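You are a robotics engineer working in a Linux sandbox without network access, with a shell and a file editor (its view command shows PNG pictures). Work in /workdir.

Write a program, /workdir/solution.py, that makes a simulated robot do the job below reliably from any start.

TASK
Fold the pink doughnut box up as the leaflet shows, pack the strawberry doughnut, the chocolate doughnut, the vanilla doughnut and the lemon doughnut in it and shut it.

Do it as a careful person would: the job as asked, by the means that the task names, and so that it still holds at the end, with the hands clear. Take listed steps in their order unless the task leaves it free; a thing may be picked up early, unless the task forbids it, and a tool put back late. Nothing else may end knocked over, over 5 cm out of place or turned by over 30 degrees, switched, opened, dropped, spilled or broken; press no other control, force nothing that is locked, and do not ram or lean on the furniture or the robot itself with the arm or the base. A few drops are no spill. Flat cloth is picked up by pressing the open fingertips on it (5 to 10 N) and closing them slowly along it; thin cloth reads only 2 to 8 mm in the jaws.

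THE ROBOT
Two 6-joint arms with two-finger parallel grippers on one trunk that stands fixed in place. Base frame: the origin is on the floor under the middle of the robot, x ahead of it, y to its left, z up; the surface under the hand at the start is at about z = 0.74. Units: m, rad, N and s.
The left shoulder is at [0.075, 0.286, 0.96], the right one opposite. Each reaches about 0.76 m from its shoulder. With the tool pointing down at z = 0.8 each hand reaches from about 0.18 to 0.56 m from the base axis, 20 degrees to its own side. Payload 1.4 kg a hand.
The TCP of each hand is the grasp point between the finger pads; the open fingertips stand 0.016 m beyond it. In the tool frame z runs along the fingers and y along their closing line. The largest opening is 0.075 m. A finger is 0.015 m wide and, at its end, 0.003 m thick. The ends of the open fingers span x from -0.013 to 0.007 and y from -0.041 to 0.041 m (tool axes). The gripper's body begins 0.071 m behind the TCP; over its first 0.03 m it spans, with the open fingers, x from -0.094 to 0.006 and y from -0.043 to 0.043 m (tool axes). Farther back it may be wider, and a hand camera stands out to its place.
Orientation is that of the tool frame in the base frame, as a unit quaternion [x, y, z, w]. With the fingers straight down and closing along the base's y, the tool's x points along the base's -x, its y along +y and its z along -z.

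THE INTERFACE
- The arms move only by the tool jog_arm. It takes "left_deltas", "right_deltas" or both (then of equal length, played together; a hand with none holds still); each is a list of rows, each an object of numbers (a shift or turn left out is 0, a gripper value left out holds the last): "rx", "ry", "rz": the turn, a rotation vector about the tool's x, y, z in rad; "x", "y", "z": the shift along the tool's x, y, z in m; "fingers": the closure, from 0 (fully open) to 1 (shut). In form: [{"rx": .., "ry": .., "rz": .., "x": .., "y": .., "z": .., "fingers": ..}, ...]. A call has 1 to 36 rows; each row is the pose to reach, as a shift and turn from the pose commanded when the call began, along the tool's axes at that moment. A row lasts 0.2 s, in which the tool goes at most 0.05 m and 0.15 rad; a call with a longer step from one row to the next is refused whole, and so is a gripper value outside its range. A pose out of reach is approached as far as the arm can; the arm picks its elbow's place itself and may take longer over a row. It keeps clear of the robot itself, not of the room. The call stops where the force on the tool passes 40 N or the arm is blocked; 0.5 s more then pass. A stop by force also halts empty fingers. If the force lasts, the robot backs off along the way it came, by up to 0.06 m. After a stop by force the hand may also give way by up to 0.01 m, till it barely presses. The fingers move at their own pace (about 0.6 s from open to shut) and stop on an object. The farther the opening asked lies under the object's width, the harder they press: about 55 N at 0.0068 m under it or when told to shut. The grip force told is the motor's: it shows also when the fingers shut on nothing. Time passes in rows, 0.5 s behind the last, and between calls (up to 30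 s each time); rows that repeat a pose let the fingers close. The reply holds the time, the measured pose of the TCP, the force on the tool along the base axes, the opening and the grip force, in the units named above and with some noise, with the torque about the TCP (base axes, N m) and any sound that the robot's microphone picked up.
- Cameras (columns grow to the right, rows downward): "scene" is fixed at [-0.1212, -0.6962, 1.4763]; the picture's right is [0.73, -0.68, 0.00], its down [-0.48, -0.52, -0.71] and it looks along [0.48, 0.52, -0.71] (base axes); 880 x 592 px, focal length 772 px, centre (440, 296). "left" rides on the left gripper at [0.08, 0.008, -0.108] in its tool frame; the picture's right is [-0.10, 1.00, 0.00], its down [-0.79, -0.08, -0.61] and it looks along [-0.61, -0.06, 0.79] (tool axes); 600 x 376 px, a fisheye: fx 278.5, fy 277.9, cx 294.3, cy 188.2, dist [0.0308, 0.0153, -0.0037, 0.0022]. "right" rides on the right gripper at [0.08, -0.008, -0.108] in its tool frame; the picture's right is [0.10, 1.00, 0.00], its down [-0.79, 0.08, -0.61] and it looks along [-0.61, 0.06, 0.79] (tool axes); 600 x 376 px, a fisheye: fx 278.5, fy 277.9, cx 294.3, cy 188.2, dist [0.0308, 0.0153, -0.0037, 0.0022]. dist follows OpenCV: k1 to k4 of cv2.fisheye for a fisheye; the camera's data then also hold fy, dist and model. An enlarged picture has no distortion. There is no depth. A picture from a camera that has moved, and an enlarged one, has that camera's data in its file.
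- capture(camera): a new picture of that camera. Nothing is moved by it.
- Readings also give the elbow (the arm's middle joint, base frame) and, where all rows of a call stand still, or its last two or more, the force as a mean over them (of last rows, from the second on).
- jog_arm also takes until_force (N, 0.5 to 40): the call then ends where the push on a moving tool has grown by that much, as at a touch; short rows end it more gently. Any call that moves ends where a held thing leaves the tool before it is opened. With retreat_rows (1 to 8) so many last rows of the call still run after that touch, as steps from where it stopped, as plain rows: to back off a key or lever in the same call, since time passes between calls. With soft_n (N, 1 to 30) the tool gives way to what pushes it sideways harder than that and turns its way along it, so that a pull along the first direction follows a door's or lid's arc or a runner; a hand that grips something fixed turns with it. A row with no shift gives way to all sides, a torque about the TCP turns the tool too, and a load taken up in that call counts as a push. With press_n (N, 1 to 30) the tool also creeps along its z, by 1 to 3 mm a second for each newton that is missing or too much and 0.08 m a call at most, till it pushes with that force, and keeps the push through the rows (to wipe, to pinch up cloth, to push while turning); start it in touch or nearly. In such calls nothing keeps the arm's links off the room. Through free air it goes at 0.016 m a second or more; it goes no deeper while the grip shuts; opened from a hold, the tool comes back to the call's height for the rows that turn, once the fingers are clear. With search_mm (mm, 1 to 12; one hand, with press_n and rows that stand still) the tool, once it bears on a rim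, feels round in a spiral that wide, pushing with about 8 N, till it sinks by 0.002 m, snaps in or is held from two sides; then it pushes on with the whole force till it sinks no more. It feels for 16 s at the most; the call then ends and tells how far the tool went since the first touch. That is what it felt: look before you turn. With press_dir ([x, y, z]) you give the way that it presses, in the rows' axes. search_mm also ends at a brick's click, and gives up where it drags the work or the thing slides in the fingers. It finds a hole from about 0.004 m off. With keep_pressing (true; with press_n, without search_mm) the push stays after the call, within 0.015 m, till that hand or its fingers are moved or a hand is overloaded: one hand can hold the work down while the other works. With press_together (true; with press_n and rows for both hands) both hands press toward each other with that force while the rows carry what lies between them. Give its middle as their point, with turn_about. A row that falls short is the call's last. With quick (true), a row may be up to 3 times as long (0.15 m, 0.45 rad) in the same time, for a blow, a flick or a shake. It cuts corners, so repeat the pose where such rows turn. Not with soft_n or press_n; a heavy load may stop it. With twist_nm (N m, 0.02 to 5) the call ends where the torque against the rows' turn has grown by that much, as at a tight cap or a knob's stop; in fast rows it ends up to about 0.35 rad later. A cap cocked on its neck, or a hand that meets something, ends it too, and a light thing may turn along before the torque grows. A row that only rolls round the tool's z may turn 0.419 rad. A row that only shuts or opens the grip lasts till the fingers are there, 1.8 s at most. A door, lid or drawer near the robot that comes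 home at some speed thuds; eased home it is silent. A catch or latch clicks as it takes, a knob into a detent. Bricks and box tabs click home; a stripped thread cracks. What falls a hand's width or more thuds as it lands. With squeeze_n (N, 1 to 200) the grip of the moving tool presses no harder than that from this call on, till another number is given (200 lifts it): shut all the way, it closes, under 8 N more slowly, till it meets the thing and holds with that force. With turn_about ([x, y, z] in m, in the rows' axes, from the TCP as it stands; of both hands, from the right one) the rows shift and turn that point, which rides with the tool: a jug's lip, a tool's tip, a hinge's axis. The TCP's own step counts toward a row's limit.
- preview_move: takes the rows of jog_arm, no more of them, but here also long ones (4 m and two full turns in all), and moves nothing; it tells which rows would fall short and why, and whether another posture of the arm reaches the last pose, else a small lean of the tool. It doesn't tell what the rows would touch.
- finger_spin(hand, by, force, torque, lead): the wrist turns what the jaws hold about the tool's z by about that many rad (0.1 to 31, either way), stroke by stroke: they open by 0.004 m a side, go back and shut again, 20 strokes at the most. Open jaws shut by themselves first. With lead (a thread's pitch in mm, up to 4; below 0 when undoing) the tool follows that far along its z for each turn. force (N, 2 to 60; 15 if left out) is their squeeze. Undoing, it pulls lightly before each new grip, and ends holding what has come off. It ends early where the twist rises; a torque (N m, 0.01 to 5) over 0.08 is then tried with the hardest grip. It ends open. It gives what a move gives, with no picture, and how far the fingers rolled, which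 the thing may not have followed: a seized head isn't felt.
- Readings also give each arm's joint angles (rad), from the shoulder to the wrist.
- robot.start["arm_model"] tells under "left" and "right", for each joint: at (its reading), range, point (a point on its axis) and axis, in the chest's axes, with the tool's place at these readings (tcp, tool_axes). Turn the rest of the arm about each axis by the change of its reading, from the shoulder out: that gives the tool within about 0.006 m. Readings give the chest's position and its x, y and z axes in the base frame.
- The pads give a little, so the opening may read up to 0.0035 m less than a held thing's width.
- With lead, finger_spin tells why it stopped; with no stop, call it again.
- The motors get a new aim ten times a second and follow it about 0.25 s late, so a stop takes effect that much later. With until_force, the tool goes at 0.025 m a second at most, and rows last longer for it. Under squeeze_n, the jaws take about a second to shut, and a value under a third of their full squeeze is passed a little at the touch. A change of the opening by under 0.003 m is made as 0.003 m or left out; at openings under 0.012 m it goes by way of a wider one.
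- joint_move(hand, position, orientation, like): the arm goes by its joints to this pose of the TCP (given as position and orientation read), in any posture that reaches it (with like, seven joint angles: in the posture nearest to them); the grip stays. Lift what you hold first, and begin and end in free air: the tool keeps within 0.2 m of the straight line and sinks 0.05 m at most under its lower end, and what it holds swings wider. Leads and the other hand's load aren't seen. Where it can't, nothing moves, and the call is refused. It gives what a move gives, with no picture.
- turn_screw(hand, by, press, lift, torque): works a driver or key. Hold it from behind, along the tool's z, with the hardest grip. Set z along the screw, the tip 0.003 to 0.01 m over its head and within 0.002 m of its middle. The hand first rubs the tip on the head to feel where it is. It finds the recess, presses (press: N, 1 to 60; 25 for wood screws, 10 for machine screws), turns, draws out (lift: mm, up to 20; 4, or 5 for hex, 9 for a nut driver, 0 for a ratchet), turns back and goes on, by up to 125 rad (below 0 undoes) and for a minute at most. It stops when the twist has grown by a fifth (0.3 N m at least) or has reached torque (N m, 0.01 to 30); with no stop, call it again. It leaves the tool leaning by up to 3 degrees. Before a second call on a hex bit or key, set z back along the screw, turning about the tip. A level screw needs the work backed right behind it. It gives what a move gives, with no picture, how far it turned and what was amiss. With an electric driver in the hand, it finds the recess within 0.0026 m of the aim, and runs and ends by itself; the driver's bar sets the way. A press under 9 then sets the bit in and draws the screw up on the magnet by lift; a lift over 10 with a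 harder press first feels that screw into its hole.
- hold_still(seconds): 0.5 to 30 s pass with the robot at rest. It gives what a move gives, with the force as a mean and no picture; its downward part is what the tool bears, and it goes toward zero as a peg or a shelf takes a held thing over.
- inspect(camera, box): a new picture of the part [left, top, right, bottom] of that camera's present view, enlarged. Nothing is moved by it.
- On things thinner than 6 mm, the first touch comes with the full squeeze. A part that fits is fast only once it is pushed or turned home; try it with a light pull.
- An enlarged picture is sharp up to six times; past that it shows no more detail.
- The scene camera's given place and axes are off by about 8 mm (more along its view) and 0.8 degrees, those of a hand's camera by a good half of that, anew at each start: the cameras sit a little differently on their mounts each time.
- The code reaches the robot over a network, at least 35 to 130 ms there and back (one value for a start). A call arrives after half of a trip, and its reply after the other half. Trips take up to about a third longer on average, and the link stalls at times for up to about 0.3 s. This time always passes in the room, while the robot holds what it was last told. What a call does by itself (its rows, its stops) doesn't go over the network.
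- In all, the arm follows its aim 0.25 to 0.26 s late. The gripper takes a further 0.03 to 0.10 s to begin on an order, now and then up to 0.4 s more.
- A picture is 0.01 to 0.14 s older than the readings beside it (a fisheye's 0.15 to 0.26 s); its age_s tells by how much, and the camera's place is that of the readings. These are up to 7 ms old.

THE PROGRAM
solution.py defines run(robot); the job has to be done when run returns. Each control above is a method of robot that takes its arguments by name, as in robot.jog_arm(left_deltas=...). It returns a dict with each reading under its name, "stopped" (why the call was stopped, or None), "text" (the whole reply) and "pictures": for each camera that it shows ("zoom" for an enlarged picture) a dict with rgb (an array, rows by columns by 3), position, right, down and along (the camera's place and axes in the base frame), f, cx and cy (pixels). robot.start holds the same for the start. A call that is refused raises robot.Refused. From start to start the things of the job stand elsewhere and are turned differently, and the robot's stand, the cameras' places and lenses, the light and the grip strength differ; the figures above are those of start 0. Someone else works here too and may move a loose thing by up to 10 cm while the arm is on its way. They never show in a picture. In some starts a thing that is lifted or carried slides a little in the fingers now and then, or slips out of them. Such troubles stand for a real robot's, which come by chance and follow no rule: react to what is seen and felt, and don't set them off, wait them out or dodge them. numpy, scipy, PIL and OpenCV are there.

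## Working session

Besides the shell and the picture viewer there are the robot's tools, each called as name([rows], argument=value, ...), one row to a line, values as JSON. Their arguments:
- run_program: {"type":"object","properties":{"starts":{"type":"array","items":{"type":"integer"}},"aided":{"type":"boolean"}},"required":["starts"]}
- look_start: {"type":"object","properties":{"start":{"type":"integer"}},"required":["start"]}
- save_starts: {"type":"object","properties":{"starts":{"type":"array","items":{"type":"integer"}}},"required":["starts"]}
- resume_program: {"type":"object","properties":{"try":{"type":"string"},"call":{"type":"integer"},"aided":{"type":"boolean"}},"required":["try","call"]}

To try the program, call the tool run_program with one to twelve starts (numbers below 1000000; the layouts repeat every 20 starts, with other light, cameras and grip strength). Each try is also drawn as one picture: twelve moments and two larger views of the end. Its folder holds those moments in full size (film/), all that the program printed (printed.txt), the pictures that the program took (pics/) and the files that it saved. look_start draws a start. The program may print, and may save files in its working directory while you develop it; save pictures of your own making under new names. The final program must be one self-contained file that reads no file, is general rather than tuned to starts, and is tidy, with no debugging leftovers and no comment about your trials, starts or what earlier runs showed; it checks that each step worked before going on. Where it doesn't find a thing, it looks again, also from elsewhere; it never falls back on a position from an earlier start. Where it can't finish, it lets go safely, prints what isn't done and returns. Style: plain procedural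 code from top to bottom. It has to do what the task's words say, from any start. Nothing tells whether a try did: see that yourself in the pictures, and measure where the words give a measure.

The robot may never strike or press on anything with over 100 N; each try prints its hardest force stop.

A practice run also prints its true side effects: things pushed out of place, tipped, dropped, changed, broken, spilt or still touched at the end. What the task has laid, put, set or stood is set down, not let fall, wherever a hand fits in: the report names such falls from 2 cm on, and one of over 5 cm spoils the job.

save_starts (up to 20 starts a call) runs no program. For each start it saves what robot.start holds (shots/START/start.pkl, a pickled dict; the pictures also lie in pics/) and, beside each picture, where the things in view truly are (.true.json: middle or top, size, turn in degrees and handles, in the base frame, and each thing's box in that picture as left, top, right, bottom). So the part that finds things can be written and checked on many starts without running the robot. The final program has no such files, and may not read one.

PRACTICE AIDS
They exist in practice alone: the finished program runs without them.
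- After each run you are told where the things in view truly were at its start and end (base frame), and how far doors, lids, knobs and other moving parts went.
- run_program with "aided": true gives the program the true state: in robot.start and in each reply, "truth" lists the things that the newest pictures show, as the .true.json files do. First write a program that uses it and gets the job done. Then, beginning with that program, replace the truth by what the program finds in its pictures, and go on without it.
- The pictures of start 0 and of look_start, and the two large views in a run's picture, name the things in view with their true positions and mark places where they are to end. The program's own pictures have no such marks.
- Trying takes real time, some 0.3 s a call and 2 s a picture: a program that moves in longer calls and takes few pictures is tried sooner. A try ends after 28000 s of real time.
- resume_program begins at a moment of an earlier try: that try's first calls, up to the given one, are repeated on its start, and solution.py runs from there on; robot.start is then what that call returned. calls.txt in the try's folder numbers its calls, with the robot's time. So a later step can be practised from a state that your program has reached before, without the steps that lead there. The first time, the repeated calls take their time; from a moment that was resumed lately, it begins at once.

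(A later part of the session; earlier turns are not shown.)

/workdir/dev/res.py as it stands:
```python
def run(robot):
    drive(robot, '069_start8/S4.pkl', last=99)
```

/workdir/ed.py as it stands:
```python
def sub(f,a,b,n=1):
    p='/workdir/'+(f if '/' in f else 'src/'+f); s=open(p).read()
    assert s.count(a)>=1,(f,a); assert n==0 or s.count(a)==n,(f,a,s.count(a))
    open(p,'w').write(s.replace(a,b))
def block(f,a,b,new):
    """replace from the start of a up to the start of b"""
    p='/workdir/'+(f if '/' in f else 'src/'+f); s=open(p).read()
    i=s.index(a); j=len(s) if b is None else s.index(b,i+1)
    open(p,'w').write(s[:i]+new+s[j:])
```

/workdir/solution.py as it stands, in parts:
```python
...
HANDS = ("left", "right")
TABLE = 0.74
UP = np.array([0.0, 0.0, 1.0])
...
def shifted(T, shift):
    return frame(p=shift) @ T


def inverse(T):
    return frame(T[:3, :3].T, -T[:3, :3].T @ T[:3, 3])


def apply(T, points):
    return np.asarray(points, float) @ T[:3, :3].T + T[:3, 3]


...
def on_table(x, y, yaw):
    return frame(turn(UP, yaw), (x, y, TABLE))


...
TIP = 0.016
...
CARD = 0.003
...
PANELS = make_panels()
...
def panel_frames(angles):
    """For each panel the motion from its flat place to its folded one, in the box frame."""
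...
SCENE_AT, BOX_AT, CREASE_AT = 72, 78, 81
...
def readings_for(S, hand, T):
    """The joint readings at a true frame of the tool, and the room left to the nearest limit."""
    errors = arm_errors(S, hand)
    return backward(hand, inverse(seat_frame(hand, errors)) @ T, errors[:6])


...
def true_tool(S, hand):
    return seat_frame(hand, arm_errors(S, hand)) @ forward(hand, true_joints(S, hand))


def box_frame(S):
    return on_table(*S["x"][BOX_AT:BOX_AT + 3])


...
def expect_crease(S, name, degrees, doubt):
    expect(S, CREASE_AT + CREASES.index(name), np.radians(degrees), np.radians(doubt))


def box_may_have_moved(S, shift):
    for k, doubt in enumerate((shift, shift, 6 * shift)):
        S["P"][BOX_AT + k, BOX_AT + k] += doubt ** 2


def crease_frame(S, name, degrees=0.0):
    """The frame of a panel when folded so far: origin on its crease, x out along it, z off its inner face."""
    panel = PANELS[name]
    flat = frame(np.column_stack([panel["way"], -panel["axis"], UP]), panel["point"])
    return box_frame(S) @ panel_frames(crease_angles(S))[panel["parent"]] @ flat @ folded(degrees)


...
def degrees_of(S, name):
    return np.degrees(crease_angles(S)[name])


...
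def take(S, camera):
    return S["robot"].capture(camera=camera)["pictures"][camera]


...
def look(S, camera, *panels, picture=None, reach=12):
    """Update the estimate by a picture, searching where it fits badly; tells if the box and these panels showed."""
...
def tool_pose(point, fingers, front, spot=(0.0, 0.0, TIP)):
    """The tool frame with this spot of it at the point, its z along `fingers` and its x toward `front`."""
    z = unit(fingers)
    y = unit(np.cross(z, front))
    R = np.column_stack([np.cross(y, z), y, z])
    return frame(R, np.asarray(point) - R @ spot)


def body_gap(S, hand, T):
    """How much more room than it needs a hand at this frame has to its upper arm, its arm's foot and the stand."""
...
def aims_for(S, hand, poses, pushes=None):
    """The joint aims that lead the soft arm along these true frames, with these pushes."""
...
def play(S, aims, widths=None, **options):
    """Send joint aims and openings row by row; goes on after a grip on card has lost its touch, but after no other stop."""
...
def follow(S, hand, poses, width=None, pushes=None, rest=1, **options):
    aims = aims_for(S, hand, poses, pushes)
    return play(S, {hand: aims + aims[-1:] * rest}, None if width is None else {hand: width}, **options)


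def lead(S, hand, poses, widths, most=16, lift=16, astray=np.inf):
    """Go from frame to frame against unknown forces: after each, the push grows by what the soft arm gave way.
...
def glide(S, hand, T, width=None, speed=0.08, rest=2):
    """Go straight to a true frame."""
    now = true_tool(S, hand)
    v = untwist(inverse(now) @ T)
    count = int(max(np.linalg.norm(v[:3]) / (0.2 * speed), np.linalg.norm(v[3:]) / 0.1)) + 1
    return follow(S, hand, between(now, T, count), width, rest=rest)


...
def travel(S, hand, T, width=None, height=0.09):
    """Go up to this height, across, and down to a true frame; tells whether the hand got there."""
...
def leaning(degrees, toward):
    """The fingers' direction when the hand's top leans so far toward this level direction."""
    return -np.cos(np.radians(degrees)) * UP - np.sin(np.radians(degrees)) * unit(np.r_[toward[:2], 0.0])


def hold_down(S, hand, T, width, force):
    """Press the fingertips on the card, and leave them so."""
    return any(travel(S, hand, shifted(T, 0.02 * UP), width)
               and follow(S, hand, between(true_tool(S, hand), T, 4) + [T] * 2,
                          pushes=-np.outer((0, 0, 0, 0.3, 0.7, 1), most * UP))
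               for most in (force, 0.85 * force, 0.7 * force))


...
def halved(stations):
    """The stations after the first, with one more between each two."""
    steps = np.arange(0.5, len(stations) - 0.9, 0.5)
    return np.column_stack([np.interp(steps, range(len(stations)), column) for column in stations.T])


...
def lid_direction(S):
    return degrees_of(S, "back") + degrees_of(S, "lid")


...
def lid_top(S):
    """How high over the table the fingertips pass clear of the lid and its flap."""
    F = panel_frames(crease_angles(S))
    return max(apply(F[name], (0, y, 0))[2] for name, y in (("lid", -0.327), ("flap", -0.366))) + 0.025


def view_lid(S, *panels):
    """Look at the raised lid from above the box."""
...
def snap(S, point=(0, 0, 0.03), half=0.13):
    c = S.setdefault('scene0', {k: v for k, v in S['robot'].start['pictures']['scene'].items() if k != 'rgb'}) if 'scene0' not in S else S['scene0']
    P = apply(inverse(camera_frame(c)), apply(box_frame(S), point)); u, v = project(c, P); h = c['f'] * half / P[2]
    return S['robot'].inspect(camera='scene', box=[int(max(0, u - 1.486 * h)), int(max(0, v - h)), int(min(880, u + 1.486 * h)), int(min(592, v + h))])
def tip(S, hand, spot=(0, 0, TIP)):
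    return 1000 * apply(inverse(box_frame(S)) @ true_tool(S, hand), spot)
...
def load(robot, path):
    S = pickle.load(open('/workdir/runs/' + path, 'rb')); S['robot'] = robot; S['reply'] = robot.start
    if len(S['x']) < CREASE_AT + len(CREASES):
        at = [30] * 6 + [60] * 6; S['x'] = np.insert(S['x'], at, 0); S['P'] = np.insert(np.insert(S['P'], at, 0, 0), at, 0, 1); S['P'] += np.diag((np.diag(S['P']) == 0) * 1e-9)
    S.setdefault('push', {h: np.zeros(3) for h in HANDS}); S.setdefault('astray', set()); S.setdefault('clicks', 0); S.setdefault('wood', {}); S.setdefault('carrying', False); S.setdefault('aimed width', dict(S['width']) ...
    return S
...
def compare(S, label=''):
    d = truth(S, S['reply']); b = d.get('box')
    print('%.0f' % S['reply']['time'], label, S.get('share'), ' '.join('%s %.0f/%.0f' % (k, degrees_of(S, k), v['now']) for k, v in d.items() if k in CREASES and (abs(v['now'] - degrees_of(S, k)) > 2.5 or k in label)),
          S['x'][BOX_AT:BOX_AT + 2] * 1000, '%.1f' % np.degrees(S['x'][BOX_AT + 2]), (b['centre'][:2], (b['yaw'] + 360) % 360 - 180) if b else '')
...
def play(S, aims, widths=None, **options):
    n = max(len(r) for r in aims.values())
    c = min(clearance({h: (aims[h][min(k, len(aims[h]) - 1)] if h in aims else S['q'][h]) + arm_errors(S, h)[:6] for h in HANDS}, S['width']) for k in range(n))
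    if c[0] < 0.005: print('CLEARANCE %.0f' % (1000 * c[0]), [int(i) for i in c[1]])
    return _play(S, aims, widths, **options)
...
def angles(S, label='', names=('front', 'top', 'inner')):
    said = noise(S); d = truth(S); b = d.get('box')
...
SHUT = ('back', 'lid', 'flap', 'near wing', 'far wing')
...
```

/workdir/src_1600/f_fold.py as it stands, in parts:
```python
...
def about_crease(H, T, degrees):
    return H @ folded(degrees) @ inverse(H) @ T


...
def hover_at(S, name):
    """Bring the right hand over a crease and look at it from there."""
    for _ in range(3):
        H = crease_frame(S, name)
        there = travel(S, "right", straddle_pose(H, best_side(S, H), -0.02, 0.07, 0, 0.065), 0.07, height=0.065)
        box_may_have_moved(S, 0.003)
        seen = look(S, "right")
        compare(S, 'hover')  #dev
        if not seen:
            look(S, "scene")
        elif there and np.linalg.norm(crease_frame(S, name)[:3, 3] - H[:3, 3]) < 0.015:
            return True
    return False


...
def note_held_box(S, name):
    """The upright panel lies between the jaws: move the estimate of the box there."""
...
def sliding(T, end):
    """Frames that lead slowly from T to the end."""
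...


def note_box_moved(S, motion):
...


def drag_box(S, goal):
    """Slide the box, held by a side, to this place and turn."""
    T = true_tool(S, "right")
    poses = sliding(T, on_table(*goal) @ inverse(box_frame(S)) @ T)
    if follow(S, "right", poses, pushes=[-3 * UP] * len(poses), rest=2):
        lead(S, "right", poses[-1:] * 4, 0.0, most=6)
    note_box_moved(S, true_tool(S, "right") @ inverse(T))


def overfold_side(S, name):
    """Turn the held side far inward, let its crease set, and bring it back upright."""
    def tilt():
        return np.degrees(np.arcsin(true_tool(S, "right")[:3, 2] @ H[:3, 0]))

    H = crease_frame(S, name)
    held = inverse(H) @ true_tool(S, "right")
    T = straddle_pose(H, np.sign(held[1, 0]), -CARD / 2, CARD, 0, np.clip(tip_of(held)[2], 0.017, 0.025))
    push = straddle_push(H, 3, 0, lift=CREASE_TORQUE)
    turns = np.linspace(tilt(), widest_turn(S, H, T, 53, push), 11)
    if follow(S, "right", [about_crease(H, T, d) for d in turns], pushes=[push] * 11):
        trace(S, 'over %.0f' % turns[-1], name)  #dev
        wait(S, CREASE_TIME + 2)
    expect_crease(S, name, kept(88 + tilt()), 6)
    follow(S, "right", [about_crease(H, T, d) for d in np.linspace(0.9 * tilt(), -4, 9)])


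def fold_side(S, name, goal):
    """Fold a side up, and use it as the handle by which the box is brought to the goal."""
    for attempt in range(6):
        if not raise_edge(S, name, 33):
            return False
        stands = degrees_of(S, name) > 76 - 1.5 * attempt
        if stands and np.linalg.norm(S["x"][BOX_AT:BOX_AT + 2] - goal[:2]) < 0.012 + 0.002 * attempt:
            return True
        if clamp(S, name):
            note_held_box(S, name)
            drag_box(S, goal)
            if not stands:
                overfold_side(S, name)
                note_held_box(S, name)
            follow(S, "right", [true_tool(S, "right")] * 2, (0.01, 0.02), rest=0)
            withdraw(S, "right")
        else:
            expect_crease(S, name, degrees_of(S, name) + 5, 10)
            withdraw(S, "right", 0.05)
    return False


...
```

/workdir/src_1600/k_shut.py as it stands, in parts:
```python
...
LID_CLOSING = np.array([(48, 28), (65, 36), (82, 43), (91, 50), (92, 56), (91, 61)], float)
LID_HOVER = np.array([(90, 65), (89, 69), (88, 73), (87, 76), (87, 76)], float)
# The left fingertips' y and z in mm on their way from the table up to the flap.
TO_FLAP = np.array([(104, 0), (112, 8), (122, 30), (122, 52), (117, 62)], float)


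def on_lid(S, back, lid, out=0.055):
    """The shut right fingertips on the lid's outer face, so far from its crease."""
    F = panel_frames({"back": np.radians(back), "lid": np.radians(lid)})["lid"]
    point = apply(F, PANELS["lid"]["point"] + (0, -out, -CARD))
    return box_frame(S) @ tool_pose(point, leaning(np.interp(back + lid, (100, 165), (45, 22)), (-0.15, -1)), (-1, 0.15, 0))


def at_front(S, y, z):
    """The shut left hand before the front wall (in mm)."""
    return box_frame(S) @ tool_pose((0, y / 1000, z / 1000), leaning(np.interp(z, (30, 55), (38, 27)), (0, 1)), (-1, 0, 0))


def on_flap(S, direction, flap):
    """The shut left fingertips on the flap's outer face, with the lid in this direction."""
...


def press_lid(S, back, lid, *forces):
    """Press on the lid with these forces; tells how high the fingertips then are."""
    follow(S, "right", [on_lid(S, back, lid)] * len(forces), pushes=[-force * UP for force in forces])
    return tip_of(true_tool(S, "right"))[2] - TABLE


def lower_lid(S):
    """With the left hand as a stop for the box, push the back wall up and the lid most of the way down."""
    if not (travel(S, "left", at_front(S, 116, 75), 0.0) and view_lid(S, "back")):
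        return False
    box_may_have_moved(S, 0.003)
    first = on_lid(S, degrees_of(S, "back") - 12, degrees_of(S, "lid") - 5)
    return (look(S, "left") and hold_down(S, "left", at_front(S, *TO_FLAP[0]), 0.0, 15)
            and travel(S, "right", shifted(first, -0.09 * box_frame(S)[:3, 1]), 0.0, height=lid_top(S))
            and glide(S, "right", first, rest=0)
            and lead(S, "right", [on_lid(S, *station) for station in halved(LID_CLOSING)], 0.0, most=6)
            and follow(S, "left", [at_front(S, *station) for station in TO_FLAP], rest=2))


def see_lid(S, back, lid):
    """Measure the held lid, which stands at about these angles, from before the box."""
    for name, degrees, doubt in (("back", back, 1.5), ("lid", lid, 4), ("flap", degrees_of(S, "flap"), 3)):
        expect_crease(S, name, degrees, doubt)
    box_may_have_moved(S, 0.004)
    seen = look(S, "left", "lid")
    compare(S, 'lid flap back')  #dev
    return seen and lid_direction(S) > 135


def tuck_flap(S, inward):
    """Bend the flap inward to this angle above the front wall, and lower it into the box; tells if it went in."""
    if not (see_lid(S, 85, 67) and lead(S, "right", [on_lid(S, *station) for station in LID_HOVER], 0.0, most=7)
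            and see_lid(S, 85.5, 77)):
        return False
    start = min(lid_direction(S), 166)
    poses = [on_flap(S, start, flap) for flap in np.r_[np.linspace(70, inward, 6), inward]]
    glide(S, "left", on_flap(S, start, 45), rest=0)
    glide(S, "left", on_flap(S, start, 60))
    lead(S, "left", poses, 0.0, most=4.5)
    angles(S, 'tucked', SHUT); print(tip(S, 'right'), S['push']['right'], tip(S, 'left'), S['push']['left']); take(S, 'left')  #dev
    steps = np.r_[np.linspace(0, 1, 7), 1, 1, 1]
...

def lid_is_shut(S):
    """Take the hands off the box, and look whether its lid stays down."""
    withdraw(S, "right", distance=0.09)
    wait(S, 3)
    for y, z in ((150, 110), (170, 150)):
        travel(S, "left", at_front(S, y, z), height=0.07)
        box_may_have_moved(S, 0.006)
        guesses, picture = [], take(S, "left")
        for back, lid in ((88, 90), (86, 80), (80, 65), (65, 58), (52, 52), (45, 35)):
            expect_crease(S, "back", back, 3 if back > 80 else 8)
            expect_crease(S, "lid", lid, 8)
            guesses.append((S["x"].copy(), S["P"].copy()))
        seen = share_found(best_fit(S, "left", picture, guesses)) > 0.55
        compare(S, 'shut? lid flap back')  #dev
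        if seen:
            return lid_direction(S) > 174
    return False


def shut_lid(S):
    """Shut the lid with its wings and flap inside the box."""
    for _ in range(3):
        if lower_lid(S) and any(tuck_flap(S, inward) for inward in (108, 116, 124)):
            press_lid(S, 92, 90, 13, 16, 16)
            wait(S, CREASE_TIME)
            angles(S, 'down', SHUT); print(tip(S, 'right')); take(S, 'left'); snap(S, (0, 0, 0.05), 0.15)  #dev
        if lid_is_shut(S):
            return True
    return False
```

```bash
cd /workdir && cat > a.py <<'EOF'
from ed import *
block('f_fold.py', 'def drag_box', 'def overfold_side', '''def tilt_at(S, H):
    """How far the right hand's top leans inward over the crease of frame H."""
    return np.degrees(np.arcsin(true_tool(S, "right")[:3, 2] @ H[:3, 0]))


def drag_box(S, name, goal):
    """Slide the box, held by a side, to this place and turn; the hand leans inward, away from what stands around."""
    H, T = crease_frame(S, name), true_tool(S, "right")
    follow(S, "right", [about_crease(H, T, d) for d in np.linspace(0, 10 - tilt_at(S, H), 6)[1:]], pushes=[-3 * UP] * 5)
    T = true_tool(S, "right")
    poses = sliding(T, on_table(*goal) @ inverse(box_frame(S)) @ T)
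    if follow(S, "right", poses, pushes=[-3 * UP] * len(poses), rest=2):
        lead(S, "right", poses[-1:] * 4, 0.0, most=6)
    note_box_moved(S, true_tool(S, "right") @ inverse(T))


''')
sub('f_fold.py', '''    def tilt():
        return np.degrees(np.arcsin(true_tool(S, "right")[:3, 2] @ H[:3, 0]))

    H = crease_frame(S, name)
    held''', '''    H = crease_frame(S, name)
    held''')
sub('f_fold.py', 'tilt()', 'tilt_at(S, H)', 0)
sub('f_fold.py', 'drag_box(S, goal)\n            if', 'drag_box(S, name, goal)\n            if')
sub('f_fold.py', '''            if not stands:
                overfold_side(S, name)
                note_held_box(S, name)
''', '''            if not stands:
                overfold_side(S, name)
            note_held_box(S, name)
''')

block('k_shut.py', 'def on_lid', 'def at_front', '''def on_lid(S, back, lid, width=LID_JAWS):
    """The right hand's foremost fingertip on the lid's outer face; the other one hangs behind the back wall."""
    F = panel_frames({"back": np.radians(back), "lid": np.radians(lid)})["lid"]
    point = apply(F, PANELS["lid"]["point"] + (0, -0.055, -CARD))
    fingers = leaning(np.interp(back + lid, (100, 165), (45, 32)), (-0.15, -1))
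    return box_frame(S) @ tool_pose(point, fingers, (-1, 0.15, 0), (0, width / 2, TIP))


def lead_lid(S, stations, most, width=LID_JAWS):
    return lead(S, "right", [on_lid(S, *station, width) for station in stations], width, most)


''')
sub('k_shut.py', '''TO_FLAP = ''', '''TO_FLAP = ''')
sub('k_shut.py', '''# The left fingertips' y and z''', '''# The right hand's opening with its rear finger clear of the back wall, and with that finger as a stop for the box.
LID_JAWS, STOP_JAWS = 0.071, 0.062
# The left fingertips' y and z''')
block('k_shut.py', 'def press_lid', 'def lid_is_shut', '''def press_lid(S, back, lid, *forces):
    """Press on the lid with these forces; tells how high the pressing fingertip then is."""
    follow(S, "right", [on_lid(S, back, lid)] * len(forces), LID_JAWS, [-force * UP for force in forces])
    return apply(true_tool(S, "right"), (0, LID_JAWS / 2, TIP))[2] - TABLE


def lower_lid(S):
    """With the left hand as a stop for the box, push the back wall up and the lid most of the way down."""
    if not (travel(S, "left", at_front(S, 116, 75), 0.0) and view_lid(S, "back")):
        return False
    box_may_have_moved(S, 0.003)
    first = on_lid(S, degrees_of(S, "back") - 12, degrees_of(S, "lid") - 5)
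    if not (look(S, "left") and hold_down(S, "left", at_front(S, *TO_FLAP[0]), 0.0, 15)
            and travel(S, "right", shifted(first, -0.09 * box_frame(S)[:3, 1]), LID_JAWS, height=lid_top(S))
            and glide(S, "right", first, rest=0) and lead_lid(S, halved(LID_CLOSING), 6)):
        return False
    S["x"][BOX_AT:BOX_AT + 2] += 0.005 * box_frame(S)[:2, 1]
    return follow(S, "left", [at_front(S, *station) for station in TO_FLAP], rest=2)


def see_lid(S, back, lid):
    """Measure the held lid, which stands at about these angles, from before the box."""
    for name, degrees, doubt in (("back", back, 1.5), ("lid", lid, 4), ("flap", degrees_of(S, "flap"), 3)):
        expect_crease(S, name, degrees, doubt)
    box_may_have_moved(S, 0.004)
    seen = look(S, "left", "lid")
    compare(S, 'lid flap back')  #dev
    return seen and lid_direction(S) > 135


def tuck_flap(S, inward):
    """Bend the flap inward to this angle above the front wall, and lower it into the box; tells if it went in."""
    if not (see_lid(S, 85, 67) and lead_lid(S, LID_HOVER, 7) and see_lid(S, 86, 74)
            and lead_lid(S, LID_HOVER[[-1, -1]], 7, STOP_JAWS) and see_lid(S, 86, 75)):
        return False
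    start = min(lid_direction(S), 166)
    poses = [on_flap(S, start, flap) for flap in np.r_[np.linspace(70, inward, 6), inward]]
    glide(S, "left", on_flap(S, start, 45), rest=0)
    glide(S, "left", on_flap(S, start, 60))
    lead(S, "left", poses, 0.0, most=6)
    angles(S, 'tucked', SHUT); print(tip(S, 'right', (0, STOP_JAWS / 2, TIP)), tip(S, 'right', (0, -STOP_JAWS / 2, TIP)), S['push']['right'], tip(S, 'left'), S['push']['left']); take(S, 'left'); snap(S, (0, 0, 0.05), 0.15)  #dev
    steps = np.r_[np.linspace(0, 1, 7), 1, 1, 1]
    ways = {"left": [on_flap(S, start + share * (169 - start), inward - 5 * share) for share in steps],
            "right": [on_lid(S, 86, 77 + 10 * share, STOP_JAWS) for share in steps]}
    pushes = {"left": [S["push"]["left"]] * len(steps), "right": S["push"]["right"] - np.outer(np.arange(len(steps)), UP)}
    play(S, {hand: aims_for(S, hand, ways[hand], pushes[hand]) for hand in HANDS})
    angles(S, 'lowered', SHUT); print(tip(S, 'right', (0, STOP_JAWS / 2, TIP)), tip(S, 'left'))  #dev
    press_lid(S, 88, 86, 9)
    follow(S, "left", [at_front(S, *station) for station in ((88, 59), (98, 61), (115, 62))], rest=2)
    sank = press_lid(S, 89, 90, 9, 11, 11) < 0.056
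    angles(S, 'in %s' % sank, SHUT); print(tip(S, 'right', (0, LID_JAWS / 2, TIP)), tip(S, 'left'))  #dev
    if not sank:
        lead_lid(S, np.r_[LID_HOVER[::-1], LID_CLOSING[-1:]], 3)
    return sank


''')
sub('k_shut.py', "angles(S, 'down', SHUT); print(tip(S, 'right')); take(S, 'left'); snap(S, (0, 0, 0.05), 0.15)", "angles(S, 'down', SHUT)")
EOF
python3 a.py && grep -n "def tilt_at" -A3 src/f_fold.py && dev/res.sh 072_start17 8 && cat > a.py <<'EOF'
import sys; sys.path.insert(0,'/workdir')
from solution import *
for run in ('072_start17','072_start19','072_start13'):
    S = pickle.load(open('runs/%s/S8.pkl'%run,'rb'))
    print(run)
    for b,l in [(33,28)]+list(LID_CLOSING)+list(LID_HOVER[1:4])+[(86,87),(92,90)]:
        T = on_lid(S,b,l); B = inverse(box_frame(S))@T
        print(b,l,'%.2f %.3f'%(readings_for(S,'right',T)[1], body_gap(S,'right',T)), 1000*apply(B,(0,LID_JAWS/2,TIP)),1000*apply(B,(0,-LID_JAWS/2,TIP)), 1000*apply(inverse(box_frame(S))@on_lid(S,b,l,STOP_JAWS),(0,-STOP_JAWS/2,TIP)))
EOF
python3 a.py | head -26
```

```text
155:def tilt_at(S, H):
156-    """How far the right hand's top leans inward over the crease of frame H."""
157-    return np.degrees(np.arcsin(true_tool(S, "right")[:3, 2] @ H[:3, 0]))
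158-
call 521
072_start17
33 28 0.72 0.056 [   0.  -166.    74.3] [  -7.4 -215.7   24.1] [  -6.5 -209.4   30.5]
48.0 28.0 0.74 0.056 [   0.  -144.8   89.8] [  -7.4 -194.5   39.6] [  -6.5 -188.2   46. ]
65.0 36.0 0.73 0.057 [   0.  -109.2   99.6] [  -7.5 -159.1   49.5] [  -6.5 -152.7   55.9]
82.0 43.0 0.80 0.059 [ -0.  -74.1  95.8] [  -8.1 -127.9   50.2] [  -7.  -121.1   56. ]
91.0 50.0 0.86 0.059 [  0.  -54.8  86.4] [  -8.4 -111.    43.9] [  -7.4 -103.9   49.3]
92.0 56.0 0.87 0.059 [ -0.  -49.8  81.2] [  -8.6 -107.    40. ] [ -7.5 -99.8  45.2]
91.0 61.0 0.87 0.059 [ -0.  -48.5  78. ] [  -8.7 -106.3   37.6] [ -7.6 -99.   42.8]
89.0 69.0 0.86 0.059 [ -0.  -47.5  72.9] [  -8.8 -106.1   33.8] [ -7.7 -98.7  38.7]
88.0 73.0 0.86 0.059 [  0.  -47.1  70.2] [  -8.9 -106.2   31.8] [ -7.7 -98.7  36.6]
87.0 76.0 0.86 0.059 [  0.  -47.3  68.4] [  -8.9 -106.6   30.3] [ -7.8 -99.1  35.2]
86 87 0.85 0.059 [  0.  -45.6  59.1] [  -8.9 -105.2   21.4] [ -7.8 -97.6  26.2]
92 90 0.84 0.059 [  0.  -39.8  50.5] [ -8.9 -99.3  12.9] [ -7.8 -91.8  17.7]
072_start19
33 28 0.47 0.045 [   0.  -166.    74.3] [  -7.4 -215.7   24.1] [  -6.5 -209.4   30.5]
48.0 28.0 0.50 0.046 [   0.  -144.8   89.8] [  -7.4 -194.5   39.6] [  -6.5 -188.2   46. ]
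65.0 36.0 0.59 0.047 [   0.  -109.2   99.6] [  -7.5 -159.1   49.5] [  -6.5 -152.7   55.9]
82.0 43.0 0.75 0.049 [ -0.  -74.1  95.8] [  -8.1 -127.9   50.2] [  -7.  -121.1   56. ]
91.0 50.0 0.86 0.050 [  0.  -54.8  86.4] [  -8.4 -111.    43.9] [  -7.4 -103.9   49.3]
92.0 56.0 0.89 0.051 [ -0.  -49.8  81.2] [  -8.6 -107.    40. ] [ -7.5 -99.8  45.2]
91.0 61.0 0.91 0.051 [  0.  -48.5  78. ] [  -8.7 -106.3   37.6] [ -7.6 -99.   42.8]
89.0 69.0 0.93 0.051 [  0.  -47.5  72.9] [  -8.8 -106.1   33.8] [ -7.7 -98.7  38.7]
88.0 73.0 0.92 0.051 [  0.  -47.1  70.2] [  -8.9 -106.2   31.8] [ -7.7 -98.7  36.6]
87.0 76.0 0.92 0.051 [  0.  -47.3  68.4] [  -8.9 -106.6   30.3] [ -7.8 -99.1  35.2]
86 87 0.91 0.052 [  0.  -45.6  59.1] [  -8.9 -105.2   21.4] [ -7.8 -97.6  26.2]
92 90 0.89 0.052 [  0.  -39.8  50.5] [ -8.9 -99.3  12.9] [ -7.8 -91.8  17.7]
```

```bash
cd /workdir && ls && wc -l src/*.py && head -c 600 solution.py && cat mk.sh dev/final.sh dev/res.sh
```

```text
a.py
dev
ed.py
m.png
mk.sh
pics
runs
shots
solution.py
src
src_0812
src_1000
src_1500
src_1600
start0
   165 src/a_kin.py
    53 src/b_box.py
   164 src/c_model.py
   309 src/d_see.py
    76 src/d_sweets.py
   254 src/e_move.py
    78 src/e_start.py
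   218 src/f_fold.py
    74 src/g_ears.py
   142 src/h_front.py
   252 src/i_lid.py
   190 src/j_pack.py
   121 src/k_shut.py
    33 src/y_run.py
  2129 total
import re
from itertools import product

import cv2
import numpy as np
from scipy.optimize import lsq_linear
from scipy.spatial.transform import Rotation

HANDS = ("left", "right")
TABLE = 0.74
UP = np.array([0.0, 0.0, 1.0])


# ---------------------------------------------------------------- frames

def unit(v):
    v = np.asarray(v, float)
    return v / np.linalg.norm(v)


def turn(axis, angle):
    return cv2.Rodrigues(unit(axis) * angle)[0]


def frame(R=np.eye(3), p=(0, 0, 0)):
    T = np.eye(4)
    T[:3, :3], T[:3, 3] = R, p
    return T


def shifted(T, shift):
    return frame(p=shift#!/bin/sh
cd /workdir; cat src/[a-y]_*.py dev/dbg.py "$@" > solution.py; python3 -c "import solution"
#!/bin/sh
cd /workdir; cat src/[a-y]_*.py | grep -v '#dev$' > solution.py; python3 -c "import solution"; wc -l solution.py
#!/bin/sh
# res.sh RUN K [LAST]: build a program that resumes at checkpoint K of RUN; prints the call
cd /workdir; printf "def run(robot):\n    drive(robot, '$1/S$2.pkl', last=${3:-99})\n" > dev/res.py; ./mk.sh dev/res.py
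python3 -c "import pickle; print('call', pickle.load(open('runs/$1/S$2.pkl','rb'))['calls'])"
```

resume_program(try="072_start17", call=521, aided=true)

```text
start 17: the program ran to its end; ended at 976 s after 62 calls; force stops 0; side effects: none; picture: runs/073_start17/film.png
truly, at the start (base frame, m): pink doughnut box middle [0.467, -0.107, 0.741], turned 162.0 degrees; strawberry doughnut middle [0.422, 0.255, 0.755], turned 176.0 degrees; pink doughnut box inside top [0.467, -0.108, 0.743], turned 162.0 degrees; chocolate doughnut middle [0.416, 0.17, 0.755], turned -114.0 degrees; vanilla doughnut middle [0.508, 0.249, 0.754], turned -44.0 degrees; lemon doughnut middle [0.502, 0.164, 0.755], turned 26.0 degrees; pink doughnut box right side middle [0.357, -0.072, 0.741], turned to 0.0 degrees (shut 90.0, open 0.0); pink doughnut box right back ear middle [0.321, -0.186, 0.741], turned to 0.0 degrees (shut 90.0, open 0.0); pink doughnut box right front ear middle [0.394, 0.045, 0.741], turned to -0.0 degrees (shut 90.0, open 0.0); doughnut tray middle [0.462, 0.21, 0.745], turned -94.0 degrees; pink doughnut box back wall middle [0.431, -0.222, 0.741], turned to -0.0 degrees (shut 90.0, open 0.0); pink doughnut box front wall middle [0.504, 0.008, 0.741], turned to -0.0 degrees (shut 90.0, open 0.0); pink doughnut box wall top middle [0.512, 0.035, 0.741], turned to 0.0 degrees (shut 90.0, open 0.0); pink doughnut box right lid wing middle [0.294, -0.303, 0.741], turned to 0.0 degrees (shut 90.0, open 0.0); pink doughnut box inner wall middle [0.52, 0.06, 0.741], turned to 0.0 degrees (shut 90.0, open 0.0); pink doughnut box lid middle [0.396, -0.332, 0.741], turned to 0.0 degrees (shut 90.0, open 0.0)
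truly, at the end (base frame, m): pink doughnut box middle [0.354, -0.115, 0.741], turned -180.0 degrees; pink doughnut box inside top [0.354, -0.117, 0.743], turned -180.0 degrees; doughnut tray middle [0.462, 0.209, 0.745], turned -94.0 degrees; pink doughnut box wall top middle [0.354, -0.022, 0.79], turned to 76.5 degrees (shut 90.0, open 0.0); pink doughnut box front wall middle [0.354, -0.019, 0.766], turned to 89.6 degrees (shut 90.0, open 0.0); pink doughnut box back wall middle [0.355, -0.213, 0.766], turned to 87.2 degrees (shut 90.0, open 0.0); pink doughnut box lid flap middle [0.354, -0.03, 0.777], turned to 88.6 degrees (shut 90.0, open 0.0); pink doughnut box inner wall middle [0.354, -0.026, 0.767], turned to 102.4 degrees (shut 90.0, open 0.0); pink doughnut box right front ear middle [0.292, -0.022, 0.766], turned to 89.6 degrees (shut 90.0, open 0.0); pink doughnut box right back ear middle [0.29, -0.209, 0.766], turned to 89.4 degrees (shut 90.0, open 0.0); pink doughnut box left back ear middle [0.419, -0.209, 0.766], turned to 89.4 degrees (shut 90.0, open 0.0); pink doughnut box lid middle [0.354, -0.123, 0.793], turned to 90.5 degrees (shut 90.0, open 0.0); pink doughnut box right lid wing middle [0.268, -0.119, 0.774], turned to 90.8 degrees (shut 90.0, open 0.0); pink doughnut box left lid wing middle [0.442, -0.119, 0.774], turned to 88.6 degrees (shut 90.0, open 0.0); pink doughnut box right side middle [0.263, -0.115, 0.766], turned to 89.5 degrees (shut 90.0, open 0.0); pink doughnut box left side middle [0.446, -0.115, 0.766], turned to 89.5 degrees (shut 90.0, open 0.0)
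truly, parts that move: pink doughnut box right side turns from 90 (shut) to 0 (open) degrees: 0 at the start, 0 to 136.8 on the way, 89.5 at the end; pink doughnut box right back ear turns from 90 (shut) to 0 (open) degrees: 0 at the start, -3.5 to 153.6 on the way, 89.4 at the end; pink doughnut box right front ear turns from 90 (shut) to 0 (open) degrees: -0 at the start, -3.4 to 153.3 on the way, 89.6 at the end; pink doughnut box back wall turns from 90 (shut) to 0 (open) degrees: -0 at the start, -1.4 to 90.5 on the way, 87.2 at the end; pink doughnut box front wall turns from 90 (shut) to 0 (open) degrees: -0 at the start, -2.1 to 91.2 on the way, 89.6 at the end; pink doughnut box wall top turns from 90 (shut) to 0 (open) degrees: 0 at the start, -0.3 to 82.5 on the way, 76.5 at the end; pink doughnut box right lid wing turns from 90 (shut) to 0 (open) degrees: 0 at the start, -0.2 to 154.6 on the way, 90.8 at the end; pink doughnut box inner wall turns from 90 (shut) to 0 (open) degrees: 0 at the start, 0 to 123.7 on the way, 102.4 at the end
893 lid back back near 0.81 192/205 221/234 lid 33/34 [ 354.4 -111.5] -0.0 ([0.355, -0.114], 0.0)
914 lid flap back near lid 0.73 43/73 back 84/83 lid 66/66 flap 79/77 [ 354.2 -109.9] -0.1 ([0.355, -0.11], 0.0)
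933 lid flap back near 1.00 71/71 back 87/87 flap 79/77 lid 74/74 [ 355.9 -111.5] -0.2 ([0.355, -0.11], 0.0)
935 lid flap back near 1.00 70/70 flap 79/77 back 87/86 lid 77/77 [ 355.7 -111.7] -0.2 ([0.355, -0.11], 0.0)
943 tucked [85.7, 77.5, 103.1, 91.3, 88.6] [-0.7 -1.3] 0
[ -1.8 -48.2  66. ] [  -9.9 -100.    33. ] [-0.1  0.4 -3.1] [ 0.6 78.6 71.7] [ 0.4 -2.4 -1.1]
946 lowered [87.2, 90.6, 88.6, 90.8, '?'] [-0.7 -4.3] 0
[ -1.8 -49.2  51.5] [-3.7 82.9 53.2]
950 in True [88.3, 93.7, 86.2, 90.8, '?'] [-0.7 -4.3] 0
[ -1.5 -47.7  47.5] [ -0.3 115.7  59.7]
957 down [90.5, 91.6, 88.8, 90.8, '?'] [-0.7 -3.3] 0
965 shut? lid flap back near 1.00 70/70 back 86/87 flap 79/89 lid 92/90 [ 356.1 -117.5] -0.0 ([0.354, -0.115], 0.0)
965 STEP 8 True ['?', '?', 89.4, 89.4, 89.6, '?', 89.6, 76.5, 102.4, 87.2, 90.5, 90.8, '?', 88.6] [-2.1  2.5] 0
976 END ['?', '?', 89.4, 89.4, 89.6, '?', 89.6, 76.5, 102.4, 87.2, 90.5, '?', '?', 88.6] [-2.1  2.5] 0
ALERTS []
8:ok@577/968s/cpu18
```

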